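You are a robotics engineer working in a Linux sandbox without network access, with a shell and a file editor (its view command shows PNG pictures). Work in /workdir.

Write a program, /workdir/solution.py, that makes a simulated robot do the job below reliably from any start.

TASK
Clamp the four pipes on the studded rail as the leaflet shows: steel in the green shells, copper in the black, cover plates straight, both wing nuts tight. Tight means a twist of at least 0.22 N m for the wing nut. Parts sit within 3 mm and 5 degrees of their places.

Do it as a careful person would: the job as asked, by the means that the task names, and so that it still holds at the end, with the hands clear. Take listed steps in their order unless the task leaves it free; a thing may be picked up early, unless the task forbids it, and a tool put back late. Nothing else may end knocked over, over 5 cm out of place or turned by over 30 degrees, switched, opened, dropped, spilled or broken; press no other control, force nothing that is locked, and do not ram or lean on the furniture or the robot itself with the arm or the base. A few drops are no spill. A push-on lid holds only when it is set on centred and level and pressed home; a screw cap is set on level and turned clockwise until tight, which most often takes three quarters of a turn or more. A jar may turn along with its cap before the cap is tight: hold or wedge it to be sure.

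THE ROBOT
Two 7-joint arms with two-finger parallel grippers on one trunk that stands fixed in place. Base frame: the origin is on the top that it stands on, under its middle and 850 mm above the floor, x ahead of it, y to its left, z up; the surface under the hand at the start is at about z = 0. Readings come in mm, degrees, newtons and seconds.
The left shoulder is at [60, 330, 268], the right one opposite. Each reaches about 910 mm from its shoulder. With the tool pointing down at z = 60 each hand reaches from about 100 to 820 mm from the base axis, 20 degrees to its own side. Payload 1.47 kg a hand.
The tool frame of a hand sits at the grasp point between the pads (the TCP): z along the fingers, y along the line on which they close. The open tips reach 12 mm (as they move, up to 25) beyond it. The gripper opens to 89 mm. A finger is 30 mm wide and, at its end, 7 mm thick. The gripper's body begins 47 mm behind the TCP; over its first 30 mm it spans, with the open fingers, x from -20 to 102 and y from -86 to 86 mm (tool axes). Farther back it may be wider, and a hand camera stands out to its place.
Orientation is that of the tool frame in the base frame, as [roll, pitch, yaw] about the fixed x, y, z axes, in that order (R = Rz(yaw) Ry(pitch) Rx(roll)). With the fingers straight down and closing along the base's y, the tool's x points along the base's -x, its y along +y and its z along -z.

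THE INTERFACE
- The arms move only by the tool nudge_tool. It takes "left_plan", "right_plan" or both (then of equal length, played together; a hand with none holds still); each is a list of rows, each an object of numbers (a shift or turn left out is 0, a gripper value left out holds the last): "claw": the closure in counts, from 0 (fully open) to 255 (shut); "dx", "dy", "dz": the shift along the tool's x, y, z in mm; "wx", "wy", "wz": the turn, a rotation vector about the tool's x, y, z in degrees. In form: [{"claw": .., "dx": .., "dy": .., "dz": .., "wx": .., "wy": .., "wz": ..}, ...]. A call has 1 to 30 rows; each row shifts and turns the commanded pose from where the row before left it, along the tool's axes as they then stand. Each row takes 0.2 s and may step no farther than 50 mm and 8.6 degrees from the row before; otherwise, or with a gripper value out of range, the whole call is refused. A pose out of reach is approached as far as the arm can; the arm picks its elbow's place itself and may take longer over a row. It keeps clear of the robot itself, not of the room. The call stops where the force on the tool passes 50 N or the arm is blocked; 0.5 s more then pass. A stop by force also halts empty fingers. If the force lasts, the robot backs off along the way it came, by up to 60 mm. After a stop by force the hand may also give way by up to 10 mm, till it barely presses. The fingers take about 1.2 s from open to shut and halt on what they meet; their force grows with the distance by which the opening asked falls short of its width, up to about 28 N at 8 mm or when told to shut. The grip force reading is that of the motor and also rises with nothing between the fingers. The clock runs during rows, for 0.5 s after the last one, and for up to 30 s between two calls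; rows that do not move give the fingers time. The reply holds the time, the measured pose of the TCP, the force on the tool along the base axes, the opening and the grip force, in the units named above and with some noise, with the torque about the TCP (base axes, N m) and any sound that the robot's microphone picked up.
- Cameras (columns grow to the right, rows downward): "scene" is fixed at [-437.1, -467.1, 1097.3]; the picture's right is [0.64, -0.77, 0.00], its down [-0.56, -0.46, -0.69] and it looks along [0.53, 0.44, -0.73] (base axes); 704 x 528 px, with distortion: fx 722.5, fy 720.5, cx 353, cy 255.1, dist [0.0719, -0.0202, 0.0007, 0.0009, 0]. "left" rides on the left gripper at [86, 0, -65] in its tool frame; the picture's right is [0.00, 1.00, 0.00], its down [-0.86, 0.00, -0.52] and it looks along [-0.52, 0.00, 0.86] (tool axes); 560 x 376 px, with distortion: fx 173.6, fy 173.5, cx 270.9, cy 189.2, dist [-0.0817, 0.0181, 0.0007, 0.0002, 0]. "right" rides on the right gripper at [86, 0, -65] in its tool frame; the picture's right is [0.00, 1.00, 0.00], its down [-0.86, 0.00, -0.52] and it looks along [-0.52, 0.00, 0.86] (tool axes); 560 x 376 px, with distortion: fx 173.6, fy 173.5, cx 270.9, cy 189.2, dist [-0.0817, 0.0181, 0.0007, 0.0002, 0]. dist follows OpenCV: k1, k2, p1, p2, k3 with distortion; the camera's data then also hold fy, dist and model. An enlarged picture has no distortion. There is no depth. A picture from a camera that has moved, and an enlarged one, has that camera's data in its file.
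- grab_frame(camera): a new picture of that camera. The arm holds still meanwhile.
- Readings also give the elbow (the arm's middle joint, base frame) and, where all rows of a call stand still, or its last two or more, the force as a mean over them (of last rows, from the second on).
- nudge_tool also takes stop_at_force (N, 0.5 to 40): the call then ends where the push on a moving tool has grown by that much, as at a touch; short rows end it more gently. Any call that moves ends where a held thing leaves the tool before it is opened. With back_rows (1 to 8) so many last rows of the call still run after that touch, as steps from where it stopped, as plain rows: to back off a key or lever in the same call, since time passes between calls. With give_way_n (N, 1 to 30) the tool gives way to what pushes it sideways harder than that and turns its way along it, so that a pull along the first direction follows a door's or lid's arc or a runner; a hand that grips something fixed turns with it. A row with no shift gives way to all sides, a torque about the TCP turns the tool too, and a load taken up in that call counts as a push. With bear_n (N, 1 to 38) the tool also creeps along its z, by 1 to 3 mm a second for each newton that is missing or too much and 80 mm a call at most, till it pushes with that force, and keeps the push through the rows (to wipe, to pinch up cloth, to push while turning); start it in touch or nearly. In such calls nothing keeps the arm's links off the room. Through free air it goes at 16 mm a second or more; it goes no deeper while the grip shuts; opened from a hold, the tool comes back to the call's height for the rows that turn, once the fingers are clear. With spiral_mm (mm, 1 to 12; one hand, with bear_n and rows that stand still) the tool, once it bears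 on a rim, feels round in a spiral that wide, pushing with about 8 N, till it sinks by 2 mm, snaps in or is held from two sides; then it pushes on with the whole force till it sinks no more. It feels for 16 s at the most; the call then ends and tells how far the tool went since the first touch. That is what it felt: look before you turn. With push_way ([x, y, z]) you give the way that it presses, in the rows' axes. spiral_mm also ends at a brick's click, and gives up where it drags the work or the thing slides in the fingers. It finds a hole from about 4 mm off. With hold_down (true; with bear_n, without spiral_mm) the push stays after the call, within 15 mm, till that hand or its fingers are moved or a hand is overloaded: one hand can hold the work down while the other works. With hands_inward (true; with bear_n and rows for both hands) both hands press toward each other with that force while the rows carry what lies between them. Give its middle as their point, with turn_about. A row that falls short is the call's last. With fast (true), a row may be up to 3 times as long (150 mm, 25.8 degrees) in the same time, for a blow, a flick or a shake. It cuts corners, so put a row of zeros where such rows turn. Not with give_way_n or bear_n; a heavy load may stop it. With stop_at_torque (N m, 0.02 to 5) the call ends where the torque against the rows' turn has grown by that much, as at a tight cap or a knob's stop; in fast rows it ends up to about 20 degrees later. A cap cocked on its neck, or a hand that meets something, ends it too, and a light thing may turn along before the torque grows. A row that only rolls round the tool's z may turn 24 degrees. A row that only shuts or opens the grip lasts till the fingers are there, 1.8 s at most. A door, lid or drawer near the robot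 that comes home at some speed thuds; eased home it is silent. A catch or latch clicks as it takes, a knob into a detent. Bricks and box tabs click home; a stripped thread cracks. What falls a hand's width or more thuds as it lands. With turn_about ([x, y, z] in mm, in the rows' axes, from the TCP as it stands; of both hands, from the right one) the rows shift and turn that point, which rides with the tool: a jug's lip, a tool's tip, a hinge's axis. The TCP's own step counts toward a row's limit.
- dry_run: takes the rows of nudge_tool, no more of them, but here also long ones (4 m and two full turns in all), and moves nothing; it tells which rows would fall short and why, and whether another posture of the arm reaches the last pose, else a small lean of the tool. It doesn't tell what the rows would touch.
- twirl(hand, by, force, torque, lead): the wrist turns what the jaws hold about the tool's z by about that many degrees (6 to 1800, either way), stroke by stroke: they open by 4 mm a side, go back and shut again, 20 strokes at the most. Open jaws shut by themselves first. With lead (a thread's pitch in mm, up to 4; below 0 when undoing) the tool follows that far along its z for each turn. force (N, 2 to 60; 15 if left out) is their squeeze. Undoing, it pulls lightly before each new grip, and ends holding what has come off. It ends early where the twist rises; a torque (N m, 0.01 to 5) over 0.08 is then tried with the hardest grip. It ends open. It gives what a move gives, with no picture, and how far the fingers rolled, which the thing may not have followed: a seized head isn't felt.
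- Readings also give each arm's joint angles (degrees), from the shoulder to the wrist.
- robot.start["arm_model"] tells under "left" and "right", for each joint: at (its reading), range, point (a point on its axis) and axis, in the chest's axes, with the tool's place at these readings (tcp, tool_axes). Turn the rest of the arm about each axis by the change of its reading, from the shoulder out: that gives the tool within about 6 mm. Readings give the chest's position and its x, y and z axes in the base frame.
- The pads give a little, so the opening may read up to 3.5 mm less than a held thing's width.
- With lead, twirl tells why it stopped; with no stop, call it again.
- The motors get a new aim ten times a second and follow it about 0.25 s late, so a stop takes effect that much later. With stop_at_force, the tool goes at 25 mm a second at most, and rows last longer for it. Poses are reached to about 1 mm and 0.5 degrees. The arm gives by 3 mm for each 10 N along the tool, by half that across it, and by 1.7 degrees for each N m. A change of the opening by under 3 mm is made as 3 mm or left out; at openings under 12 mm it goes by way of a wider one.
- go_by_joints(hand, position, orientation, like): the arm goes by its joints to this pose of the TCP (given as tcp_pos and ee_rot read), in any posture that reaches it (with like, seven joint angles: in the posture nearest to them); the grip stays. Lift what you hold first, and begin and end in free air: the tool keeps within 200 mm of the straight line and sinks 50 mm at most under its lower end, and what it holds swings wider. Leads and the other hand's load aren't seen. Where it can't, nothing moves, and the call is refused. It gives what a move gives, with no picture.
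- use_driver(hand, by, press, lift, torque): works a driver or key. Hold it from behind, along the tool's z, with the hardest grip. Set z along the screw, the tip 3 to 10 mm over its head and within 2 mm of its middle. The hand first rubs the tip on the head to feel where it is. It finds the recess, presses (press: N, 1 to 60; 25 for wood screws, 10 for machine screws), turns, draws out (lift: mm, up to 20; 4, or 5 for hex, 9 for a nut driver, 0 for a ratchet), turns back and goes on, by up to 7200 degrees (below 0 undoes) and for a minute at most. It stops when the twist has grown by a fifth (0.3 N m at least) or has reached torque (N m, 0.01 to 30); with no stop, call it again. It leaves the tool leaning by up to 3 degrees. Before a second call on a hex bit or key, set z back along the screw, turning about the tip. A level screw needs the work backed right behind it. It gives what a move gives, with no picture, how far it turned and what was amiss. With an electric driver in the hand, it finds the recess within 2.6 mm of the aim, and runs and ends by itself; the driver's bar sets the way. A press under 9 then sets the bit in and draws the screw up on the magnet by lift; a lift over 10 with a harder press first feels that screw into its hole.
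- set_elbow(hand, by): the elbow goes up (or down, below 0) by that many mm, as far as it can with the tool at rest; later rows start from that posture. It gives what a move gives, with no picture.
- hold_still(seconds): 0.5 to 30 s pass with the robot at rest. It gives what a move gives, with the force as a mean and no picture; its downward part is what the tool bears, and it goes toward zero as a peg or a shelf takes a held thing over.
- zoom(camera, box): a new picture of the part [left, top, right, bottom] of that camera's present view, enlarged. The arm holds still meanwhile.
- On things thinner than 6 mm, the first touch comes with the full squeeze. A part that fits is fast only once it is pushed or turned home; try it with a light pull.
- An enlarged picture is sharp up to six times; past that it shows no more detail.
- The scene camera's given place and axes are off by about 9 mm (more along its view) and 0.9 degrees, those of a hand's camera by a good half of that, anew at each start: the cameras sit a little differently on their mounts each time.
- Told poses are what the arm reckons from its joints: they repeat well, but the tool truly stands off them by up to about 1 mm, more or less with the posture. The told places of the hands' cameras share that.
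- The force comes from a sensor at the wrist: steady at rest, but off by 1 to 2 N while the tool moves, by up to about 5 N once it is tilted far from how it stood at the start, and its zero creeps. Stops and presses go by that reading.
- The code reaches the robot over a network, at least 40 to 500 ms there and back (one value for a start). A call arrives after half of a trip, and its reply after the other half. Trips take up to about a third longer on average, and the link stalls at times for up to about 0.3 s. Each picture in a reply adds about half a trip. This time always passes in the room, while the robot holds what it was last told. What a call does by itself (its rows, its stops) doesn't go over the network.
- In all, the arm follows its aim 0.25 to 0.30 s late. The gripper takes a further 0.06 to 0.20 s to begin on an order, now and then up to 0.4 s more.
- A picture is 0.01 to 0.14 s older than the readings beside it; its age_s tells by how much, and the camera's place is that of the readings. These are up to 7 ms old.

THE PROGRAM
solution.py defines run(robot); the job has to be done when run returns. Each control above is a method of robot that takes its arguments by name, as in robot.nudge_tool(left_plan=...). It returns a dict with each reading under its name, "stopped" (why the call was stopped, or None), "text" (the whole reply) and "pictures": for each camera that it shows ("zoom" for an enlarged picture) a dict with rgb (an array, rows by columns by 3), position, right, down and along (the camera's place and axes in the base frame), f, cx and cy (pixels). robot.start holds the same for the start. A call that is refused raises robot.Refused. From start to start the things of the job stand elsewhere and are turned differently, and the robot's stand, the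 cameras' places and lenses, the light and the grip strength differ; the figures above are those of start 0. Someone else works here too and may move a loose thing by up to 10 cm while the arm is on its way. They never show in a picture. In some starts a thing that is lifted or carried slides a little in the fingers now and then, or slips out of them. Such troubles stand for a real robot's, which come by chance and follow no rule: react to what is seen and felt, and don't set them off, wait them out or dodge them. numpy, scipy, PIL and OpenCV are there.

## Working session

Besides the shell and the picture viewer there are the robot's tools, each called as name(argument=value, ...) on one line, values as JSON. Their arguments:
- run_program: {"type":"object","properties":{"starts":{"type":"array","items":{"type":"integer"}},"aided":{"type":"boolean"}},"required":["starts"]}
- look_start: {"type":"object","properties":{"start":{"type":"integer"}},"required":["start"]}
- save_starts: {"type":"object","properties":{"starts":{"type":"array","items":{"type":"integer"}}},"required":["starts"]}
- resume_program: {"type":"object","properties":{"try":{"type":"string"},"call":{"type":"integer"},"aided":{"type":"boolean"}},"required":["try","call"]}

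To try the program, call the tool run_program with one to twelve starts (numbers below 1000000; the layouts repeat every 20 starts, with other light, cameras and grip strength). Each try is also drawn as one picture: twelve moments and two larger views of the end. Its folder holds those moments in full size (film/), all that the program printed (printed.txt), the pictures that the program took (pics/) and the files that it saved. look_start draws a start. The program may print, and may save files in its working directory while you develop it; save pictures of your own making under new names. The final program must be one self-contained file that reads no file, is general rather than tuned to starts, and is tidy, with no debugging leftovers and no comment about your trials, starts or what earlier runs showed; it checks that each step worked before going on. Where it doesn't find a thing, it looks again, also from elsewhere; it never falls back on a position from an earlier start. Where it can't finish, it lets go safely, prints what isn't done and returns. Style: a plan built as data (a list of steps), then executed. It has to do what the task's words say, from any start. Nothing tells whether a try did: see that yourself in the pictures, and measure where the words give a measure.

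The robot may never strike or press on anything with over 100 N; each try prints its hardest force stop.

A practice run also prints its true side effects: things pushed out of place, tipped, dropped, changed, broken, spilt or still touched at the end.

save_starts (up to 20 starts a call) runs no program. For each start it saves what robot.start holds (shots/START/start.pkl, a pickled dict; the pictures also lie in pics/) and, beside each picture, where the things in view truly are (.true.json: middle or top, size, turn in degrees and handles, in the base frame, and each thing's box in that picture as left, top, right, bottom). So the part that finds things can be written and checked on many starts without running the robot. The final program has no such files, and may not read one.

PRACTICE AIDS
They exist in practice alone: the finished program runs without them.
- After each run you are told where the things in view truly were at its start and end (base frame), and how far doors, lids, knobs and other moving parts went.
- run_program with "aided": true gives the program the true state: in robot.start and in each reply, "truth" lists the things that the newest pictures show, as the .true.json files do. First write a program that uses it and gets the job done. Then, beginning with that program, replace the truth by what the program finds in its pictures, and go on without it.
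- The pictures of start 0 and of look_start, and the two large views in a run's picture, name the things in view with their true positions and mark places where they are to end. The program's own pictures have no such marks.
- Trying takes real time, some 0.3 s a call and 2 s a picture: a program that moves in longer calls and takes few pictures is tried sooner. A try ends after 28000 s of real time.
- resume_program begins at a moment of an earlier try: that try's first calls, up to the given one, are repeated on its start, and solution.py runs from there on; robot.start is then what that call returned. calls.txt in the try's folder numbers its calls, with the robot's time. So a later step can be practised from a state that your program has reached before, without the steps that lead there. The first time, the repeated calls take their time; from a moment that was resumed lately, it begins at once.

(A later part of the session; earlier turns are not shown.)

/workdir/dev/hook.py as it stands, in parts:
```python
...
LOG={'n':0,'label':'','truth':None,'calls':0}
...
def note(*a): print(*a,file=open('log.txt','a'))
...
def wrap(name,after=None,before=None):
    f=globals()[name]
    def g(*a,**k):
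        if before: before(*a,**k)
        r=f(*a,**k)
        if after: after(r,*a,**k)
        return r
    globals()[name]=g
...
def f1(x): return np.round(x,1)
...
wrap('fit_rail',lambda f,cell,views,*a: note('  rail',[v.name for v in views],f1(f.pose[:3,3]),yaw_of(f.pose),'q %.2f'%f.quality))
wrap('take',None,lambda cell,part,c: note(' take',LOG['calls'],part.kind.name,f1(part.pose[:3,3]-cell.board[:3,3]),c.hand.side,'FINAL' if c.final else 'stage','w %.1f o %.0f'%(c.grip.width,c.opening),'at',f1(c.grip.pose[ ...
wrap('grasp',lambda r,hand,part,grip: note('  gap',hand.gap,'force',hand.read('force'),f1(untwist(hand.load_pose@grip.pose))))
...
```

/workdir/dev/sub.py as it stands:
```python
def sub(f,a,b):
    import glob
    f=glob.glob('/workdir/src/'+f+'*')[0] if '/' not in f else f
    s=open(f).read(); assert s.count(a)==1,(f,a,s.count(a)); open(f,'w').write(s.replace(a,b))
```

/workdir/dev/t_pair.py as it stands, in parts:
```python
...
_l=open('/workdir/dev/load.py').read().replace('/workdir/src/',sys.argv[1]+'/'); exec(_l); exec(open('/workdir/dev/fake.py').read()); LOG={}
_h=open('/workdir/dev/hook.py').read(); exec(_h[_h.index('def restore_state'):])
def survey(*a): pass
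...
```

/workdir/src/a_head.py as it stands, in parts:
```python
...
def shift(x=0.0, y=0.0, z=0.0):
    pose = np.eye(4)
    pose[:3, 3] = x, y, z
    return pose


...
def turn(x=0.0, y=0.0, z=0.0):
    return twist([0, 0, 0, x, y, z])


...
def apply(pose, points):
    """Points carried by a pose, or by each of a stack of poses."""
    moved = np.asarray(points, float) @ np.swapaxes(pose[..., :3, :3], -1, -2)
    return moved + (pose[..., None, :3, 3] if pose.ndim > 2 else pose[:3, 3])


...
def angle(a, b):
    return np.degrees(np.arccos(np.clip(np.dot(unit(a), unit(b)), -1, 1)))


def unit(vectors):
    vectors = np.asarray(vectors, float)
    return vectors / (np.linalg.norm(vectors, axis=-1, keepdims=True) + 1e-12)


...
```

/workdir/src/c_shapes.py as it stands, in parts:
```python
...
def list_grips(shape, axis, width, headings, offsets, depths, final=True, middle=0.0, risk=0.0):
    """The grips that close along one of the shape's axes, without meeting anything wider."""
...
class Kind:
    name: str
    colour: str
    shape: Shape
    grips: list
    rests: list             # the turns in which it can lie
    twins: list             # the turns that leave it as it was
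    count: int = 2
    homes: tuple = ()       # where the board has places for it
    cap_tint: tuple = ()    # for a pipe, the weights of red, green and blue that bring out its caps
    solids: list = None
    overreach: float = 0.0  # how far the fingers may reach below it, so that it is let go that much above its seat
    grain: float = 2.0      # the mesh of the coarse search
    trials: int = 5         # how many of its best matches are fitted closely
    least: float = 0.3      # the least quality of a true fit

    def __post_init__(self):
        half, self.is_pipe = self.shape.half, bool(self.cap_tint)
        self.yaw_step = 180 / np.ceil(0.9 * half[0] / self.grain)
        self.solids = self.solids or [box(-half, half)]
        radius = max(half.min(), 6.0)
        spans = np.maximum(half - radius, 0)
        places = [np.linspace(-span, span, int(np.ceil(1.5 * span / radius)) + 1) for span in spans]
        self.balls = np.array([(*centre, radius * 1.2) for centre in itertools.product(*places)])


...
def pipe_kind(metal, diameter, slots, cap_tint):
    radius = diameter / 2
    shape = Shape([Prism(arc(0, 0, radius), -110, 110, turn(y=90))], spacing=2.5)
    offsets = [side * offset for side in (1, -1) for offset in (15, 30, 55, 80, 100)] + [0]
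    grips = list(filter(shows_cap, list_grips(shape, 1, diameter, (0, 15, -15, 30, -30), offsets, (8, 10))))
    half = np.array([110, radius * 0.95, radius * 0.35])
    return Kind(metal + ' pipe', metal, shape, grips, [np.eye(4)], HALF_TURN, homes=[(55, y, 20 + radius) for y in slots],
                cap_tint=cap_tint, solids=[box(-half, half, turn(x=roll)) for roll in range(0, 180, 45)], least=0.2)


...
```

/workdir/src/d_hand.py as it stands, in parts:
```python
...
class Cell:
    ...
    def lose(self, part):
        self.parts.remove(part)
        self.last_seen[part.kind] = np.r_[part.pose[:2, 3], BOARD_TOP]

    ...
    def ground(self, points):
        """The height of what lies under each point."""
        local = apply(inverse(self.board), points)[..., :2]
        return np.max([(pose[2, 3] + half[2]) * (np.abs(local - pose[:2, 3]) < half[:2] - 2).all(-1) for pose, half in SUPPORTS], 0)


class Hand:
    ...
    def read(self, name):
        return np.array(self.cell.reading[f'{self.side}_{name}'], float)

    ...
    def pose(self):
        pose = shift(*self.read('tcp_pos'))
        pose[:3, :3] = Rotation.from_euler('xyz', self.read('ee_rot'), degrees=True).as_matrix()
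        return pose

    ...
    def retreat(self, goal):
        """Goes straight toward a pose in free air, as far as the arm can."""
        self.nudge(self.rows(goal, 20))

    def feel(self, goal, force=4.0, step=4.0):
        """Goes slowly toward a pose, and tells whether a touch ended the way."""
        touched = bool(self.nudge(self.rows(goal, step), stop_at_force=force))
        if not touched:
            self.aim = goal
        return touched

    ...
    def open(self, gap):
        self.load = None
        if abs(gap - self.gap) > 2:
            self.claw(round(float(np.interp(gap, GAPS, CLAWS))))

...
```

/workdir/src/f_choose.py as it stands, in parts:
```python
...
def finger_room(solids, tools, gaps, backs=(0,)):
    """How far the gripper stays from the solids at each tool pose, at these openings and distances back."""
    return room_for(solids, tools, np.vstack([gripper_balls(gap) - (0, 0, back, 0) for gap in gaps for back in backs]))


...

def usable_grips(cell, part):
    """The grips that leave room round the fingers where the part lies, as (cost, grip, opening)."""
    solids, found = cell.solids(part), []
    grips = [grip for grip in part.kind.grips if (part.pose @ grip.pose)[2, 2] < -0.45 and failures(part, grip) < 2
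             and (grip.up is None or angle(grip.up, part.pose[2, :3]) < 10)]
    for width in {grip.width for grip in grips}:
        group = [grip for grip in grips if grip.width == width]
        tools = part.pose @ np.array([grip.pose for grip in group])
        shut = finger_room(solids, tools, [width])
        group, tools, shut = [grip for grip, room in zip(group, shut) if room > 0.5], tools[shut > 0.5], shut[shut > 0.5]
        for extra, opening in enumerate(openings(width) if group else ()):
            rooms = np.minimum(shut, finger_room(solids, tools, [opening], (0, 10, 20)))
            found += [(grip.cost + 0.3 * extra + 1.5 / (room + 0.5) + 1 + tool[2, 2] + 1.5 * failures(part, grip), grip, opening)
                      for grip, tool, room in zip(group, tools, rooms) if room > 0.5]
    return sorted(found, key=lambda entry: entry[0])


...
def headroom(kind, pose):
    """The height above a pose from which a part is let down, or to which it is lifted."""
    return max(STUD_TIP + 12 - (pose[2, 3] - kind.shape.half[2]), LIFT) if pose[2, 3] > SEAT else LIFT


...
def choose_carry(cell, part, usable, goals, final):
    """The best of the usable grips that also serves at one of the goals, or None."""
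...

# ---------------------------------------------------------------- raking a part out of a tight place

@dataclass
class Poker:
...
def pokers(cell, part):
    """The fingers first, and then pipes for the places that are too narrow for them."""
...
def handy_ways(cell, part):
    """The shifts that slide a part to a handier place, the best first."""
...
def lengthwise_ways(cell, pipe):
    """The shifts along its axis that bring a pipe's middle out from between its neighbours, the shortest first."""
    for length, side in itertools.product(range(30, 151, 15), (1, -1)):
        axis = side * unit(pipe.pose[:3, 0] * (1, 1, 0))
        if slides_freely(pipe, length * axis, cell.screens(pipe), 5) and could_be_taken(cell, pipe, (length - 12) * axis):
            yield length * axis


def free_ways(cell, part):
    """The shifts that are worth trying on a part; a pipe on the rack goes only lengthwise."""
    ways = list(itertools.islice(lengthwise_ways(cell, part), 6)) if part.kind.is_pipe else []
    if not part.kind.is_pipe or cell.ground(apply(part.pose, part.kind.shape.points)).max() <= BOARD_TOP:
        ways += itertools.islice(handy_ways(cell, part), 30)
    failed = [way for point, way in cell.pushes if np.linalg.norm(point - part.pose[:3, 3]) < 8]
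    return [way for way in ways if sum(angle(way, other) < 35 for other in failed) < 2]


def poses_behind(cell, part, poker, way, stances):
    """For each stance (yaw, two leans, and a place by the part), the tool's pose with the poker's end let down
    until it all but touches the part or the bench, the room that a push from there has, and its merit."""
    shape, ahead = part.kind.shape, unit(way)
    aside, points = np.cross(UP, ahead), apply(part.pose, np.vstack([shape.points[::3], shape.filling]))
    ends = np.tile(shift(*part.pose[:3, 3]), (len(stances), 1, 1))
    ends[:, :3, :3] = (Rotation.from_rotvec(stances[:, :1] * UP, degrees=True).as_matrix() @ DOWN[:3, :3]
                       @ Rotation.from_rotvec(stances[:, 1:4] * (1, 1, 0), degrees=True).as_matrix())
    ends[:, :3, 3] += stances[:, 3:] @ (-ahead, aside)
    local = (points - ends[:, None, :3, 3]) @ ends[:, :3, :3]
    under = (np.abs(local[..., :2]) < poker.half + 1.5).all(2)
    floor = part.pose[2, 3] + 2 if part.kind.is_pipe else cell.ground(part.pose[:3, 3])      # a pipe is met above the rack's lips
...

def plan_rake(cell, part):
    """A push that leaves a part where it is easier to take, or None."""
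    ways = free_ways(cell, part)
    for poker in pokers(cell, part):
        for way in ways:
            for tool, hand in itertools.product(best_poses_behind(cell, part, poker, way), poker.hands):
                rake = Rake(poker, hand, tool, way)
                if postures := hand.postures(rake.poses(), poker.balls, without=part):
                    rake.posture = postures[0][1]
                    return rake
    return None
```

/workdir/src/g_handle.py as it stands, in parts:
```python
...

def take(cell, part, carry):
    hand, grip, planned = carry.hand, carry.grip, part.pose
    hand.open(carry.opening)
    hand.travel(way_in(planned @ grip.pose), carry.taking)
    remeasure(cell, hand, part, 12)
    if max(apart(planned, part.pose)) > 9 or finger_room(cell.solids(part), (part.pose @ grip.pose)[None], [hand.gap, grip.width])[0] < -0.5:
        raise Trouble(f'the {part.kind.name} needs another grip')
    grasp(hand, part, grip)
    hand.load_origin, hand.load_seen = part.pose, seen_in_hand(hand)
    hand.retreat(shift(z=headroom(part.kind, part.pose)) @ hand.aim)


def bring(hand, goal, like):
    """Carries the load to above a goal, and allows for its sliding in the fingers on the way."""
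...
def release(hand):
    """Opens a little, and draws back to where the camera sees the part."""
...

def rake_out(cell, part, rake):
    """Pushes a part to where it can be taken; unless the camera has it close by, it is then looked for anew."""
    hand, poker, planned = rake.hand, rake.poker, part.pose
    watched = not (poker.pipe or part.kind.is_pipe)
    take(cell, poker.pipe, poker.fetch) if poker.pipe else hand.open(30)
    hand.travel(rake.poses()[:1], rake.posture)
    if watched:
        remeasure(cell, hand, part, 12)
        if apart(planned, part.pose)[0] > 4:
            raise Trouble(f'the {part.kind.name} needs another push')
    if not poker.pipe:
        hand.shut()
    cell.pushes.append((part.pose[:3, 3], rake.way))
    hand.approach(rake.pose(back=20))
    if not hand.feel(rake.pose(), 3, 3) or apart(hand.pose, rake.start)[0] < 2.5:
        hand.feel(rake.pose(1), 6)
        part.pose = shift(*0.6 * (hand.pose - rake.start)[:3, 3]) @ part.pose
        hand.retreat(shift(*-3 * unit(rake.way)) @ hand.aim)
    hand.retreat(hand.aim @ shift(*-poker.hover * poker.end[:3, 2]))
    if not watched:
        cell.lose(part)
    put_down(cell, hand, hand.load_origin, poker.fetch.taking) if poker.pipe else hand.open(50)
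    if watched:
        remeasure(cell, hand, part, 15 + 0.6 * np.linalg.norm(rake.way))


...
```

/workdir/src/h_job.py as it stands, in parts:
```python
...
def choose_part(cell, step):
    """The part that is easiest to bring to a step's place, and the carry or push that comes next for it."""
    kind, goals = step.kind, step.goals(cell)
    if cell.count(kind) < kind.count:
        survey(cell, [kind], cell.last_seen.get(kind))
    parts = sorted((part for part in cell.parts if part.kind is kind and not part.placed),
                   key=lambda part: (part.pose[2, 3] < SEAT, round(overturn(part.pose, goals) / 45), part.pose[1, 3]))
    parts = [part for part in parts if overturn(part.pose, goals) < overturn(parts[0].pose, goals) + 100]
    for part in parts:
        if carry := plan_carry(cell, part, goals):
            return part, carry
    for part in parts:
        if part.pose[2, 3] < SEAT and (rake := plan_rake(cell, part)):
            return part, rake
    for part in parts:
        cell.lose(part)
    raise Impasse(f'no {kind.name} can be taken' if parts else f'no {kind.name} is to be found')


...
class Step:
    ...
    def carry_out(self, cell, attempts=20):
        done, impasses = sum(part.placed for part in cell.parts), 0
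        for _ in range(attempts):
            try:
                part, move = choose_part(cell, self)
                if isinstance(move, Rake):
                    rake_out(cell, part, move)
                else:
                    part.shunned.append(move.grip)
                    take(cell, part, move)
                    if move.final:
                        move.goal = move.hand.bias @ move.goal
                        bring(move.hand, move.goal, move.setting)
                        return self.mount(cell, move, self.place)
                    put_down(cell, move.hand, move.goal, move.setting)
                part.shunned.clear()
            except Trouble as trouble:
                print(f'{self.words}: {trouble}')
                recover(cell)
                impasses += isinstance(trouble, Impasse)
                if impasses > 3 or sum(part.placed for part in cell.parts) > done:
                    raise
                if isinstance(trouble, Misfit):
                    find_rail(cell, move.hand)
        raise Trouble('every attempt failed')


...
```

```bash
cd /workdir; cat > /tmp/ed5.py <<'EOF'
exec(open('dev/sub.py').read())
sub('c_','''    homes: tuple = ()       # where the board has places for it
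''','''    homes: tuple = ()       # where the board has places for it
    end_grips: tuple = ()   # for a pipe, the grips that will draw it along but not carry it
''')
sub('c_','''    offsets = [side * offset for side in (1, -1) for offset in (15, 30, 55, 80, 100)] + [0]
    grips = list(filter(shows_cap, list_grips(shape, 1, diameter, (0, 15, -15, 30, -30), offsets, (8, 10))))
''','''    grips, end_grips = (list(filter(shows_cap, list_grips(shape, 1, diameter, (0, 15, -15, 30, -30), offsets, (8, 10))))
                        for offsets in ((0, 15, -15, 30, -30), (55, -55, 80, -80, 100, -100)))
''')
sub('c_','''                cap_tint=cap_tint, solids=[box(-half, half, turn(x=roll)) for roll in range(0, 180, 45)], least=0.2)''',
'''                end_grips=end_grips, cap_tint=cap_tint, solids=[box(-half, half, turn(x=roll)) for roll in range(0, 180, 45)], least=0.2)''')
sub('f_','''def usable_grips(cell, part):
    """The grips that leave room round the fingers where the part lies, as (cost, grip, opening)."""
    solids, found = cell.solids(part), []
    grips = [grip for grip in part.kind.grips if''','''def usable_grips(cell, part, grips=None):
    """The grips that leave room round the fingers where the part lies, as (cost, grip, opening)."""
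    solids, found = cell.solids(part), []
    grips = [grip for grip in grips or part.kind.grips if''')
sub('f_','''# ---------------------------------------------------------------- raking a part out of a tight place

''','''# ---------------------------------------------------------------- getting a part out of a tight place

TUG_LIFT = 8.0      # how far a pipe's end is raised while it is drawn along


class Tug(Carry):
    """One way to draw a pipe out by its end."""


''')
sub('f_','''def free_ways(cell, part):
    """The shifts that are worth trying on a part; a pipe on the rack goes only lengthwise."""
    ways = list(itertools.islice(lengthwise_ways(cell, part), 6)) if part.kind.is_pipe else []
    if not part.kind.is_pipe or cell.ground(apply(part.pose, part.kind.shape.points)).max() <= BOARD_TOP:
        ways += itertools.islice(handy_ways(cell, part), 30)
    failed = [way for point, way in cell.pushes if np.linalg.norm(point - part.pose[:3, 3]) < 8]
    return [way for way in ways if sum(angle(way, other) < 35 for other in failed) < 2]
''','''def free_ways(cell, part):
    """The shifts that are worth trying on a part; a pipe on the rack goes only lengthwise."""
    ways = list(itertools.islice(lengthwise_ways(cell, part), 6)) if part.kind.is_pipe else []
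    if not part.kind.is_pipe or cell.ground(apply(part.pose, part.kind.shape.points)).max() <= BOARD_TOP:
        ways += itertools.islice(handy_ways(cell, part), 30)
    failed = [way for point, way in cell.pushes if np.linalg.norm(point - part.pose[:3, 3]) < 8]
    return [way for way in ways if sum(angle(way, other) < 35 for other in failed) < 2]


def plan_tug(cell, pipe, ways):
    """A pull at its leading end that takes a pipe one of these ways, or None."""
    usable, solids = usable_grips(cell, pipe, pipe.kind.end_grips), cell.solids(pipe)
    for way in [way for way in ways if abs(unit(way) @ pipe.pose[:3, 0]) > 0.85]:
        stages = np.array([shift(*share * way + TUG_LIFT * UP) @ pipe.pose for share in np.linspace(0, 1, 9)])
        leading = [(cost, grip, opening) for cost, grip, opening in usable if pipe.pose[:3, :3] @ grip.pose[:3, 3] @ way > 0
                   and finger_room(solids, stages @ grip.pose, [grip.width]).min() > 0]
        if carry := choose_carry(cell, pipe, leading, stages[-1:], False):
            return Tug(**vars(carry))
    return None
''')
sub('f_','''def plan_rake(cell, part):
    """A push that leaves a part where it is easier to take, or None."""
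    ways = free_ways(cell, part)
    for poker in pokers(cell, part):
''','''def plan_rake(cell, part):
    """A pull or push that leaves a part where it is easier to take, or None."""
    ways = free_ways(cell, part)
    if part.kind.is_pipe and (tug := plan_tug(cell, part, ways)):
        return tug
    for poker in pokers(cell, part):
''')
sub('g_','''def take(cell, part, carry):
    hand, grip, planned = carry.hand, carry.grip, part.pose
''','''def take(cell, part, carry, lift=None):
    hand, grip, planned = carry.hand, carry.grip, part.pose
''')
sub('g_','''    hand.retreat(shift(z=headroom(part.kind, part.pose)) @ hand.aim)


def bring(''','''    hand.retreat(shift(z=lift or headroom(part.kind, part.pose)) @ hand.aim)


def bring(''')
sub('g_','''def rake_out(cell, part, rake):''','''def tug_out(cell, pipe, tug):
    """Draws a pipe along by its end; it is then looked for anew."""
    hand, way = tug.hand, (tug.goal - pipe.pose)[:3, 3] * (1, 1, 0)
    cell.pushes.append((pipe.pose[:3, 3], way))
    take(cell, pipe, tug, TUG_LIFT)
    hand.feel(shift(*way) @ hand.aim, 8)
    hand.feel(shift(z=-LIFT) @ hand.aim, 3, 2)
    release(hand)
    cell.lose(pipe)


def rake_out(cell, part, rake):''')
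sub('h_','''                    rake_out(cell, part, move)
                else:''','''                    rake_out(cell, part, move)
                elif isinstance(move, Tug):
                    tug_out(cell, part, move)
                else:''')
sub('h_','''and the carry or push that comes next for it''','''and the carry, pull or push that comes next for it''')
sub('/workdir/dev/hook.py','''wrap('take',None,lambda cell,part,c: note(''','''wrap('tug_out',None,lambda cell,p,c: note(' TUG',LOG['calls'],f1((c.goal-p.pose)[:3,3])))
wrap('take',None,lambda cell,part,c,*a: note(''')
EOF
python3 /tmp/ed5.py; grep -n "LAID\|TUG\| rake\|stage\|^## .*OK\|^## .*pipe:" runs/050_start20*/log.txt | cut -c1-190 | head -90
```

```text
runs/050_start200/log.txt:61: take 114 steel pipe [ 54.8 302.4  32.5] left stage w 25.0 o 41 at [ 0.   0.  -7.8] lean 0 -> 0 goal [  5.8 455.   71.9] tip 0
runs/050_start200/log.txt:67:## 183 call 128 LAID steel pipe 6 455 11
runs/050_start200/log.txt:92:## 248 call 169 OK
runs/050_start200/log.txt:93: take 169 steel pipe [-24.    0.  134.1] left stage w 25.0 o 41 at [ 1.   0.  -3.6] lean 15 -> 15 goal [ 54.9 301.   32.5] tip 0
runs/050_start200/log.txt:103: take 191 steel pipe [ 24.    0.  134.1] left stage w 25.0 o 41 at [ 0.   0.  -7.8] lean 0 -> 0 goal [ 54.9 245.   32.5] tip 0
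runs/050_start200/log.txt:111: take 206 steel pipe [ 54.9 245.4  32.5] left stage w 25.0 o 41 at [ 0.   0.  -7.8] lean 0 -> 0 goal [  2.2 364.6  72. ] tip 0
runs/050_start200/log.txt:130:## 363 call 242 near steel pipe: the steel pipe slipped out of the fingers
runs/050_start200/log.txt:142:## 394 call 262 OK
runs/050_start200/log.txt:143: take 262 steel pipe [-24.    0.  134.1] left stage w 25.0 o 41 at [ 1.   0.  -3.6] lean 15 -> 15 goal [ 54.9 301.   32.5] tip 0
runs/050_start200/log.txt:151: take 278 steel pipe [ 24.    0.  134.1] left stage w 25.0 o 41 at [ 0.   0.  -7.8] lean 0 -> 0 goal [ 54.9 245.   32.5] tip 0
runs/050_start200/log.txt:159: take 294 steel pipe [ 55.7 300.3  32.5] left stage w 25.0 o 41 at [ 0.   0.  -7.8] lean 0 -> 0 goal [122.3 419.2  71.9] tip 0
runs/050_start200/log.txt:166:## 468 call 306 LAID steel pipe 122 419 -50
runs/050_start200/log.txt:191:## 541 call 349 OK
runs/050_start200/log.txt:192: take 349 steel pipe [-24.    0.  134.1] left stage w 25.0 o 41 at [ 1.   0.  -3.6] lean 15 -> 15 goal [ 54.9 301.   32.5] tip 0
runs/050_start200/log.txt:200: take 363 steel pipe [ 24.    0.  134.1] left stage w 25.0 o 41 at [ 0.   0.  -7.8] lean 0 -> 0 goal [ 54.9 245.   32.5] tip 0
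runs/050_start200/log.txt:208: take 378 steel pipe [ 55.2 301.4  32.5] left stage w 25.0 o 41 at [ 0.   0.  -7.8] lean 0 -> 0 goal [ 99.5 359.3  72. ] tip 0
runs/050_start200/log.txt:215:## 605 call 390 LAID steel pipe 100 359 -4
runs/050_start200/log.txt:245:## 678 call 442 OK
runs/050_start200/log.txt:287: take 520 copper pipe [ 54.7 403.2  31.8] left stage w 18.0 o 34 at [ 0.   0.  -7.8] lean 2 -> 0 goal [  6.3 382.   72. ] tip 0
runs/050_start200/log.txt:294:## 834 call 534 LAID copper pipe 6 382 74
runs/050_start200/log.txt:328:## 1004 call 653 OK
runs/050_start201/log.txt:51: take 103 steel pipe [ 56.  244.9  32.5] left stage w 25.0 o 41 at [-1.   0.  -3.7] lean 15 -> 15 goal [ -0.7 276.3  72. ] tip 0
runs/050_start201/log.txt:58:## 236 call 118 LAID steel pipe -1 276 4
runs/050_start201/log.txt:85:## 328 call 168 OK
runs/050_start201/log.txt:86: take 168 steel pipe [ 24.   -0.1 134.1] left stage w 25.0 o 33 at [ 0.   0.  -7.8] lean 0 -> 0 goal [ 55.6 300.9  32.5] tip 0
runs/050_start201/log.txt:94: take 181 steel pipe [-24.    0.  134.1] left stage w 25.0 o 41 at [ 0.   0.  -7.8] lean 0 -> 0 goal [ 55.5 244.9  32.5] tip 0
runs/050_start201/log.txt:103: take 201 steel pipe [ 52.5 244.7  32.5] left stage w 25.0 o 41 at [ 0.   0.  -7.8] lean 0 -> 0 goal [ 70.  365.9  72. ] tip 0
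runs/050_start201/log.txt:110:## 423 call 213 LAID steel pipe 69 366 7
runs/050_start201/log.txt:127: rake 242 steel pipe [ 70.1 380.1  34.8] left by [30. -0.  0.] tool z [-0.02 -0.29 -0.96] y [-0.02  0.96 -0.29] end [-59.3 380.4  41.3] [-0.02 -0.29 -0.96] 
runs/050_start201/log.txt:128:  raked to [ 87.7 380.2  34.4]
runs/050_start201/log.txt:150:## 565 call 286 OK
runs/050_start201/log.txt:151: take 286 steel pipe [-24.    0.  134.1] left stage w 25.0 o 41 at [ 1.   0.  -3.6] lean 15 -> 15 goal [ 55.6 300.9  32.5] tip 0
runs/050_start201/log.txt:161: take 307 steel pipe [ 24.   -0.1 134.1] left stage w 25.0 o 41 at [ 0.   0.  -7.8] lean 0 -> 0 goal [ 55.5 244.9  32.5] tip 0
runs/050_start201/log.txt:169: take 323 steel pipe [ 54.4 301.2  32.5] left stage w 25.0 o 41 at [ 0.   0.  -7.8] lean 0 -> 0 goal [ 52.1 349.1  72. ] tip 0
runs/050_start201/log.txt:176:## 663 call 335 LAID steel pipe 51 349 12
runs/050_start201/log.txt:197: rake 374 steel pipe [ 51.9 331.   36.8] left by [45. -0.  0.] tool z [-0.21  0.1  -0.97] y [ 0.85 -0.47 -0.23] end [-74.3 324.9  42.6] [-0.21  0.1  -0.97] 
runs/050_start201/log.txt:198:  raked to [ 78.8 330.9  37.1]
runs/050_start201/log.txt:215:## 812 call 413 OK
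runs/050_start201/log.txt:216: take 413 steel pipe [-24.    0.  134.1] left stage w 25.0 o 41 at [ 1.   0.  -3.6] lean 15 -> 15 goal [ 55.6 300.9  32.5] tip 0
runs/050_start201/log.txt:226: take 434 steel pipe [ 24.   -0.1 134.1] left stage w 25.0 o 41 at [ 0.   0.  -7.8] lean 0 -> 0 goal [ 55.5 244.9  32.5] tip 0
runs/050_start201/log.txt:236: take 458 steel pipe [ 56.3 300.7  32.5] left stage w 25.0 o 41 at [ 0.   0.  -7.8] lean 0 -> 0 goal [ 66.5 402.5  72. ] tip 0
runs/050_start201/log.txt:243:## 926 call 470 LAID steel pipe 66 403 -2
runs/050_start201/log.txt:260: rake 500 steel pipe [ 66.1 380.1  35.1] left by [30. -0.  0.] tool z [ 0.78 -0.18 -0.6 ] y [-0.61  0.03 -0.79] end [-48.6 373.9  45.8] [ 0.78 -0.18 -0.6 ] 
runs/050_start201/log.txt:262:  raked to [ 71.1 380.4  35.4]
runs/050_start201/log.txt:269: rake 519 steel pipe [ 75.1 380.   35.4] left by [30. -0.  0.] tool z [-0.14 -0.07 -0.99] y [ 0.45  0.88 -0.13] end [-54.1 384.8  41.8] [-0.14 -0.07 -0.99] 
runs/050_start201/log.txt:270:  raked to [ 93.3 380.2  35.6]
runs/050_start201/log.txt:287:## 1092 call 554 OK
runs/050_start201/log.txt:331: take 633 copper pipe [ 56.3 354.4  29. ] left stage w 18.0 o 34 at [-1.   0.  -3.7] lean 15 -> 15 goal [ -0.3 335.4  72. ] tip 0
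runs/050_start201/log.txt:337:## 1301 call 648 LAID copper pipe -1 335 -7
runs/050_start201/log.txt:362:## 1375 call 688 OK
runs/050_start203/log.txt:51: take 104 steel pipe [ 54.6 244.2  32.5] left stage w 25.0 o 41 at [-1.   0.  -3.7] lean 15 -> 15 goal [ 46.4 276.7  72. ] tip 0
runs/050_start203/log.txt:59:## 184 call 118 LAID steel pipe 46 277 -5
runs/050_start203/log.txt:66: rake 128 steel pipe [ 44.6 273.5  42.2] left by [30.  0.  0.] tool z [-0.52 -0.06 -0.85] y [ 0.85 -0.12 -0.51] end [-78.8 263.3  51.4] [-0.52 -0.06 -0.85] 
runs/050_start203/log.txt:68:  raked to [ 57.6 273.7  42.3]
runs/050_start203/log.txt:75: rake 147 steel pipe [ 65.3 273.8  36.6] left by [30.  0. -0.] tool z [ 0.07 -0.45 -0.89] y [-1.   -0.04 -0.05] end [-52.2 266.3  52.3] [ 0.07 -0.45 -0.89] 
runs/050_start203/log.txt:76:  raked to [ 83.1 274.1  36.6]
runs/050_start203/log.txt:106:## 314 call 208 OK
runs/050_start203/log.txt:107: take 208 steel pipe [ 24.   -0.  134.1] left stage w 25.0 o 41 at [ 1.   0.  -3.6] lean 15 -> 15 goal [ 55.5 300.9  32.5] tip 0
runs/050_start203/log.txt:117: take 228 steel pipe [-24.    0.  134.1] left stage w 25.0 o 41 at [ 1.   0.  -3.6] lean 15 -> 15 goal [ 55.4 244.9  32.5] tip 0
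runs/050_start203/log.txt:128: take 256 steel pipe [ 56.1 300.2  32.5] left stage w 25.0 o 41 at [ 0.   0.  -7.8] lean 0 -> 0 goal [ 85.5 279.8  72. ] tip 0
runs/050_start203/log.txt:134:## 396 call 268 LAID steel pipe 85 280 3
runs/050_start203/log.txt:141: rake 278 steel pipe [ 55.6 245.6  32.5] left by [-120.    0.   -0.] tool z [ 0.11 -0.58 -0.8 ] y [ 0.03  0.81 -0.58] end [179.2 240.2  44.3] [ 0.11 -0.58 -0.8 
runs/050_start203/log.txt:143:  raked to [ 55.6 245.6  32.5]
runs/050_start203/log.txt:146: rake 290 steel pipe [ 56.3 244.7  32.5] left by [-150.   -1.   -0.] tool z [-0.04 -0.67 -0.74] y [ 0.98  0.13 -0.18] end [171.5 237.1  48. ] [-0.04 -0.67 -0.74
runs/050_start203/log.txt:148:  raked to [ 56.3 244.7  32.5]
runs/050_start203/log.txt:151: rake 304 steel pipe [ 85.7 273.6  38.7] left by [30. -0.  0.] tool z [ 0.13  0.05 -0.99] y [-0.98 -0.12 -0.13] end [-34.6 283.7  44.1] [ 0.13  0.05 -0.99] 
runs/050_start203/log.txt:152:  raked to [103.6 273.4  38.4]
runs/050_start203/log.txt:162:## 506 call 335 far steel pipe: the fingers did not get hold of the steel pipe
runs/050_start203/log.txt:166:## 523 call 344 far steel pipe: the fingers did not get hold of the steel pipe
runs/050_start203/log.txt:170:## 529 call 349 far steel pipe: the fingers did not get hold of the steel pipe
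runs/050_start203/log.txt:174:## 541 call 355 far steel pipe: the fingers did not get hold of the steel pipe
runs/050_start203/log.txt:178:## 553 call 362 far steel pipe: the fingers did not get hold of the steel pipe
runs/050_start203/log.txt:182:## 560 call 367 far steel pipe: the fingers did not get hold of the steel pipe
runs/050_start203/log.txt:185:## 566 call 370 far steel pipe: the steel pipe needs another grip
runs/050_start203/log.txt:189:## 576 call 378 far steel pipe: the fingers did not get hold of the steel pipe
runs/050_start203/log.txt:192:## 582 call 382 far steel pipe: the steel pipe needs another grip
runs/050_start203/log.txt:193:## 584 call 383 far steel pipe: no steel pipe can be taken
runs/050_start203/log.txt:206:## 624 call 405 far steel pipe: the left arm did not get there: stopped (left hand): the force on the tool passed its limit at 50 N (the readings are from after
runs/050_start203/log.txt:227:## 675 call 444 near steel pipe: the steel pipe is not where it was
runs/050_start203/log.txt:237:## 686 call 457 near steel pipe: the steel pipe is not where it was
runs/050_start203/log.txt:247:## 700 call 471 near steel pipe: the steel pipe is not where it was
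runs/050_start203/log.txt:265:## 726 call 498 near steel pipe: the left arm did not get there: stopped in row 2 (left hand): the force on the tool changed by as much as was asked; the comman
runs/050_start203/log.txt:268:## 732 call 501 near steel pipe: the steel pipe is not where it was
runs/050_start203/log.txt:278:## 746 call 516 near steel pipe: the steel pipe is not where it was
runs/050_start203/log.txt:288:## 759 call 531 near steel pipe: the steel pipe is not where it was
runs/050_start203/log.txt:298:## 786 call 551 near steel pipe: the fingers did not get hold of the steel pipe
runs/050_start203/log.txt:301:## 795 call 556 near steel pipe: the steel pipe is not where it was
runs/050_start203/log.txt:312:## 817 call 575 near steel pipe: the fingers did not get hold of the steel pipe
runs/050_start203/log.txt:315:## 825 call 580 near steel pipe: the steel pipe is not where it was
runs/050_start203/log.txt:332:## 864 call 609 OK
```

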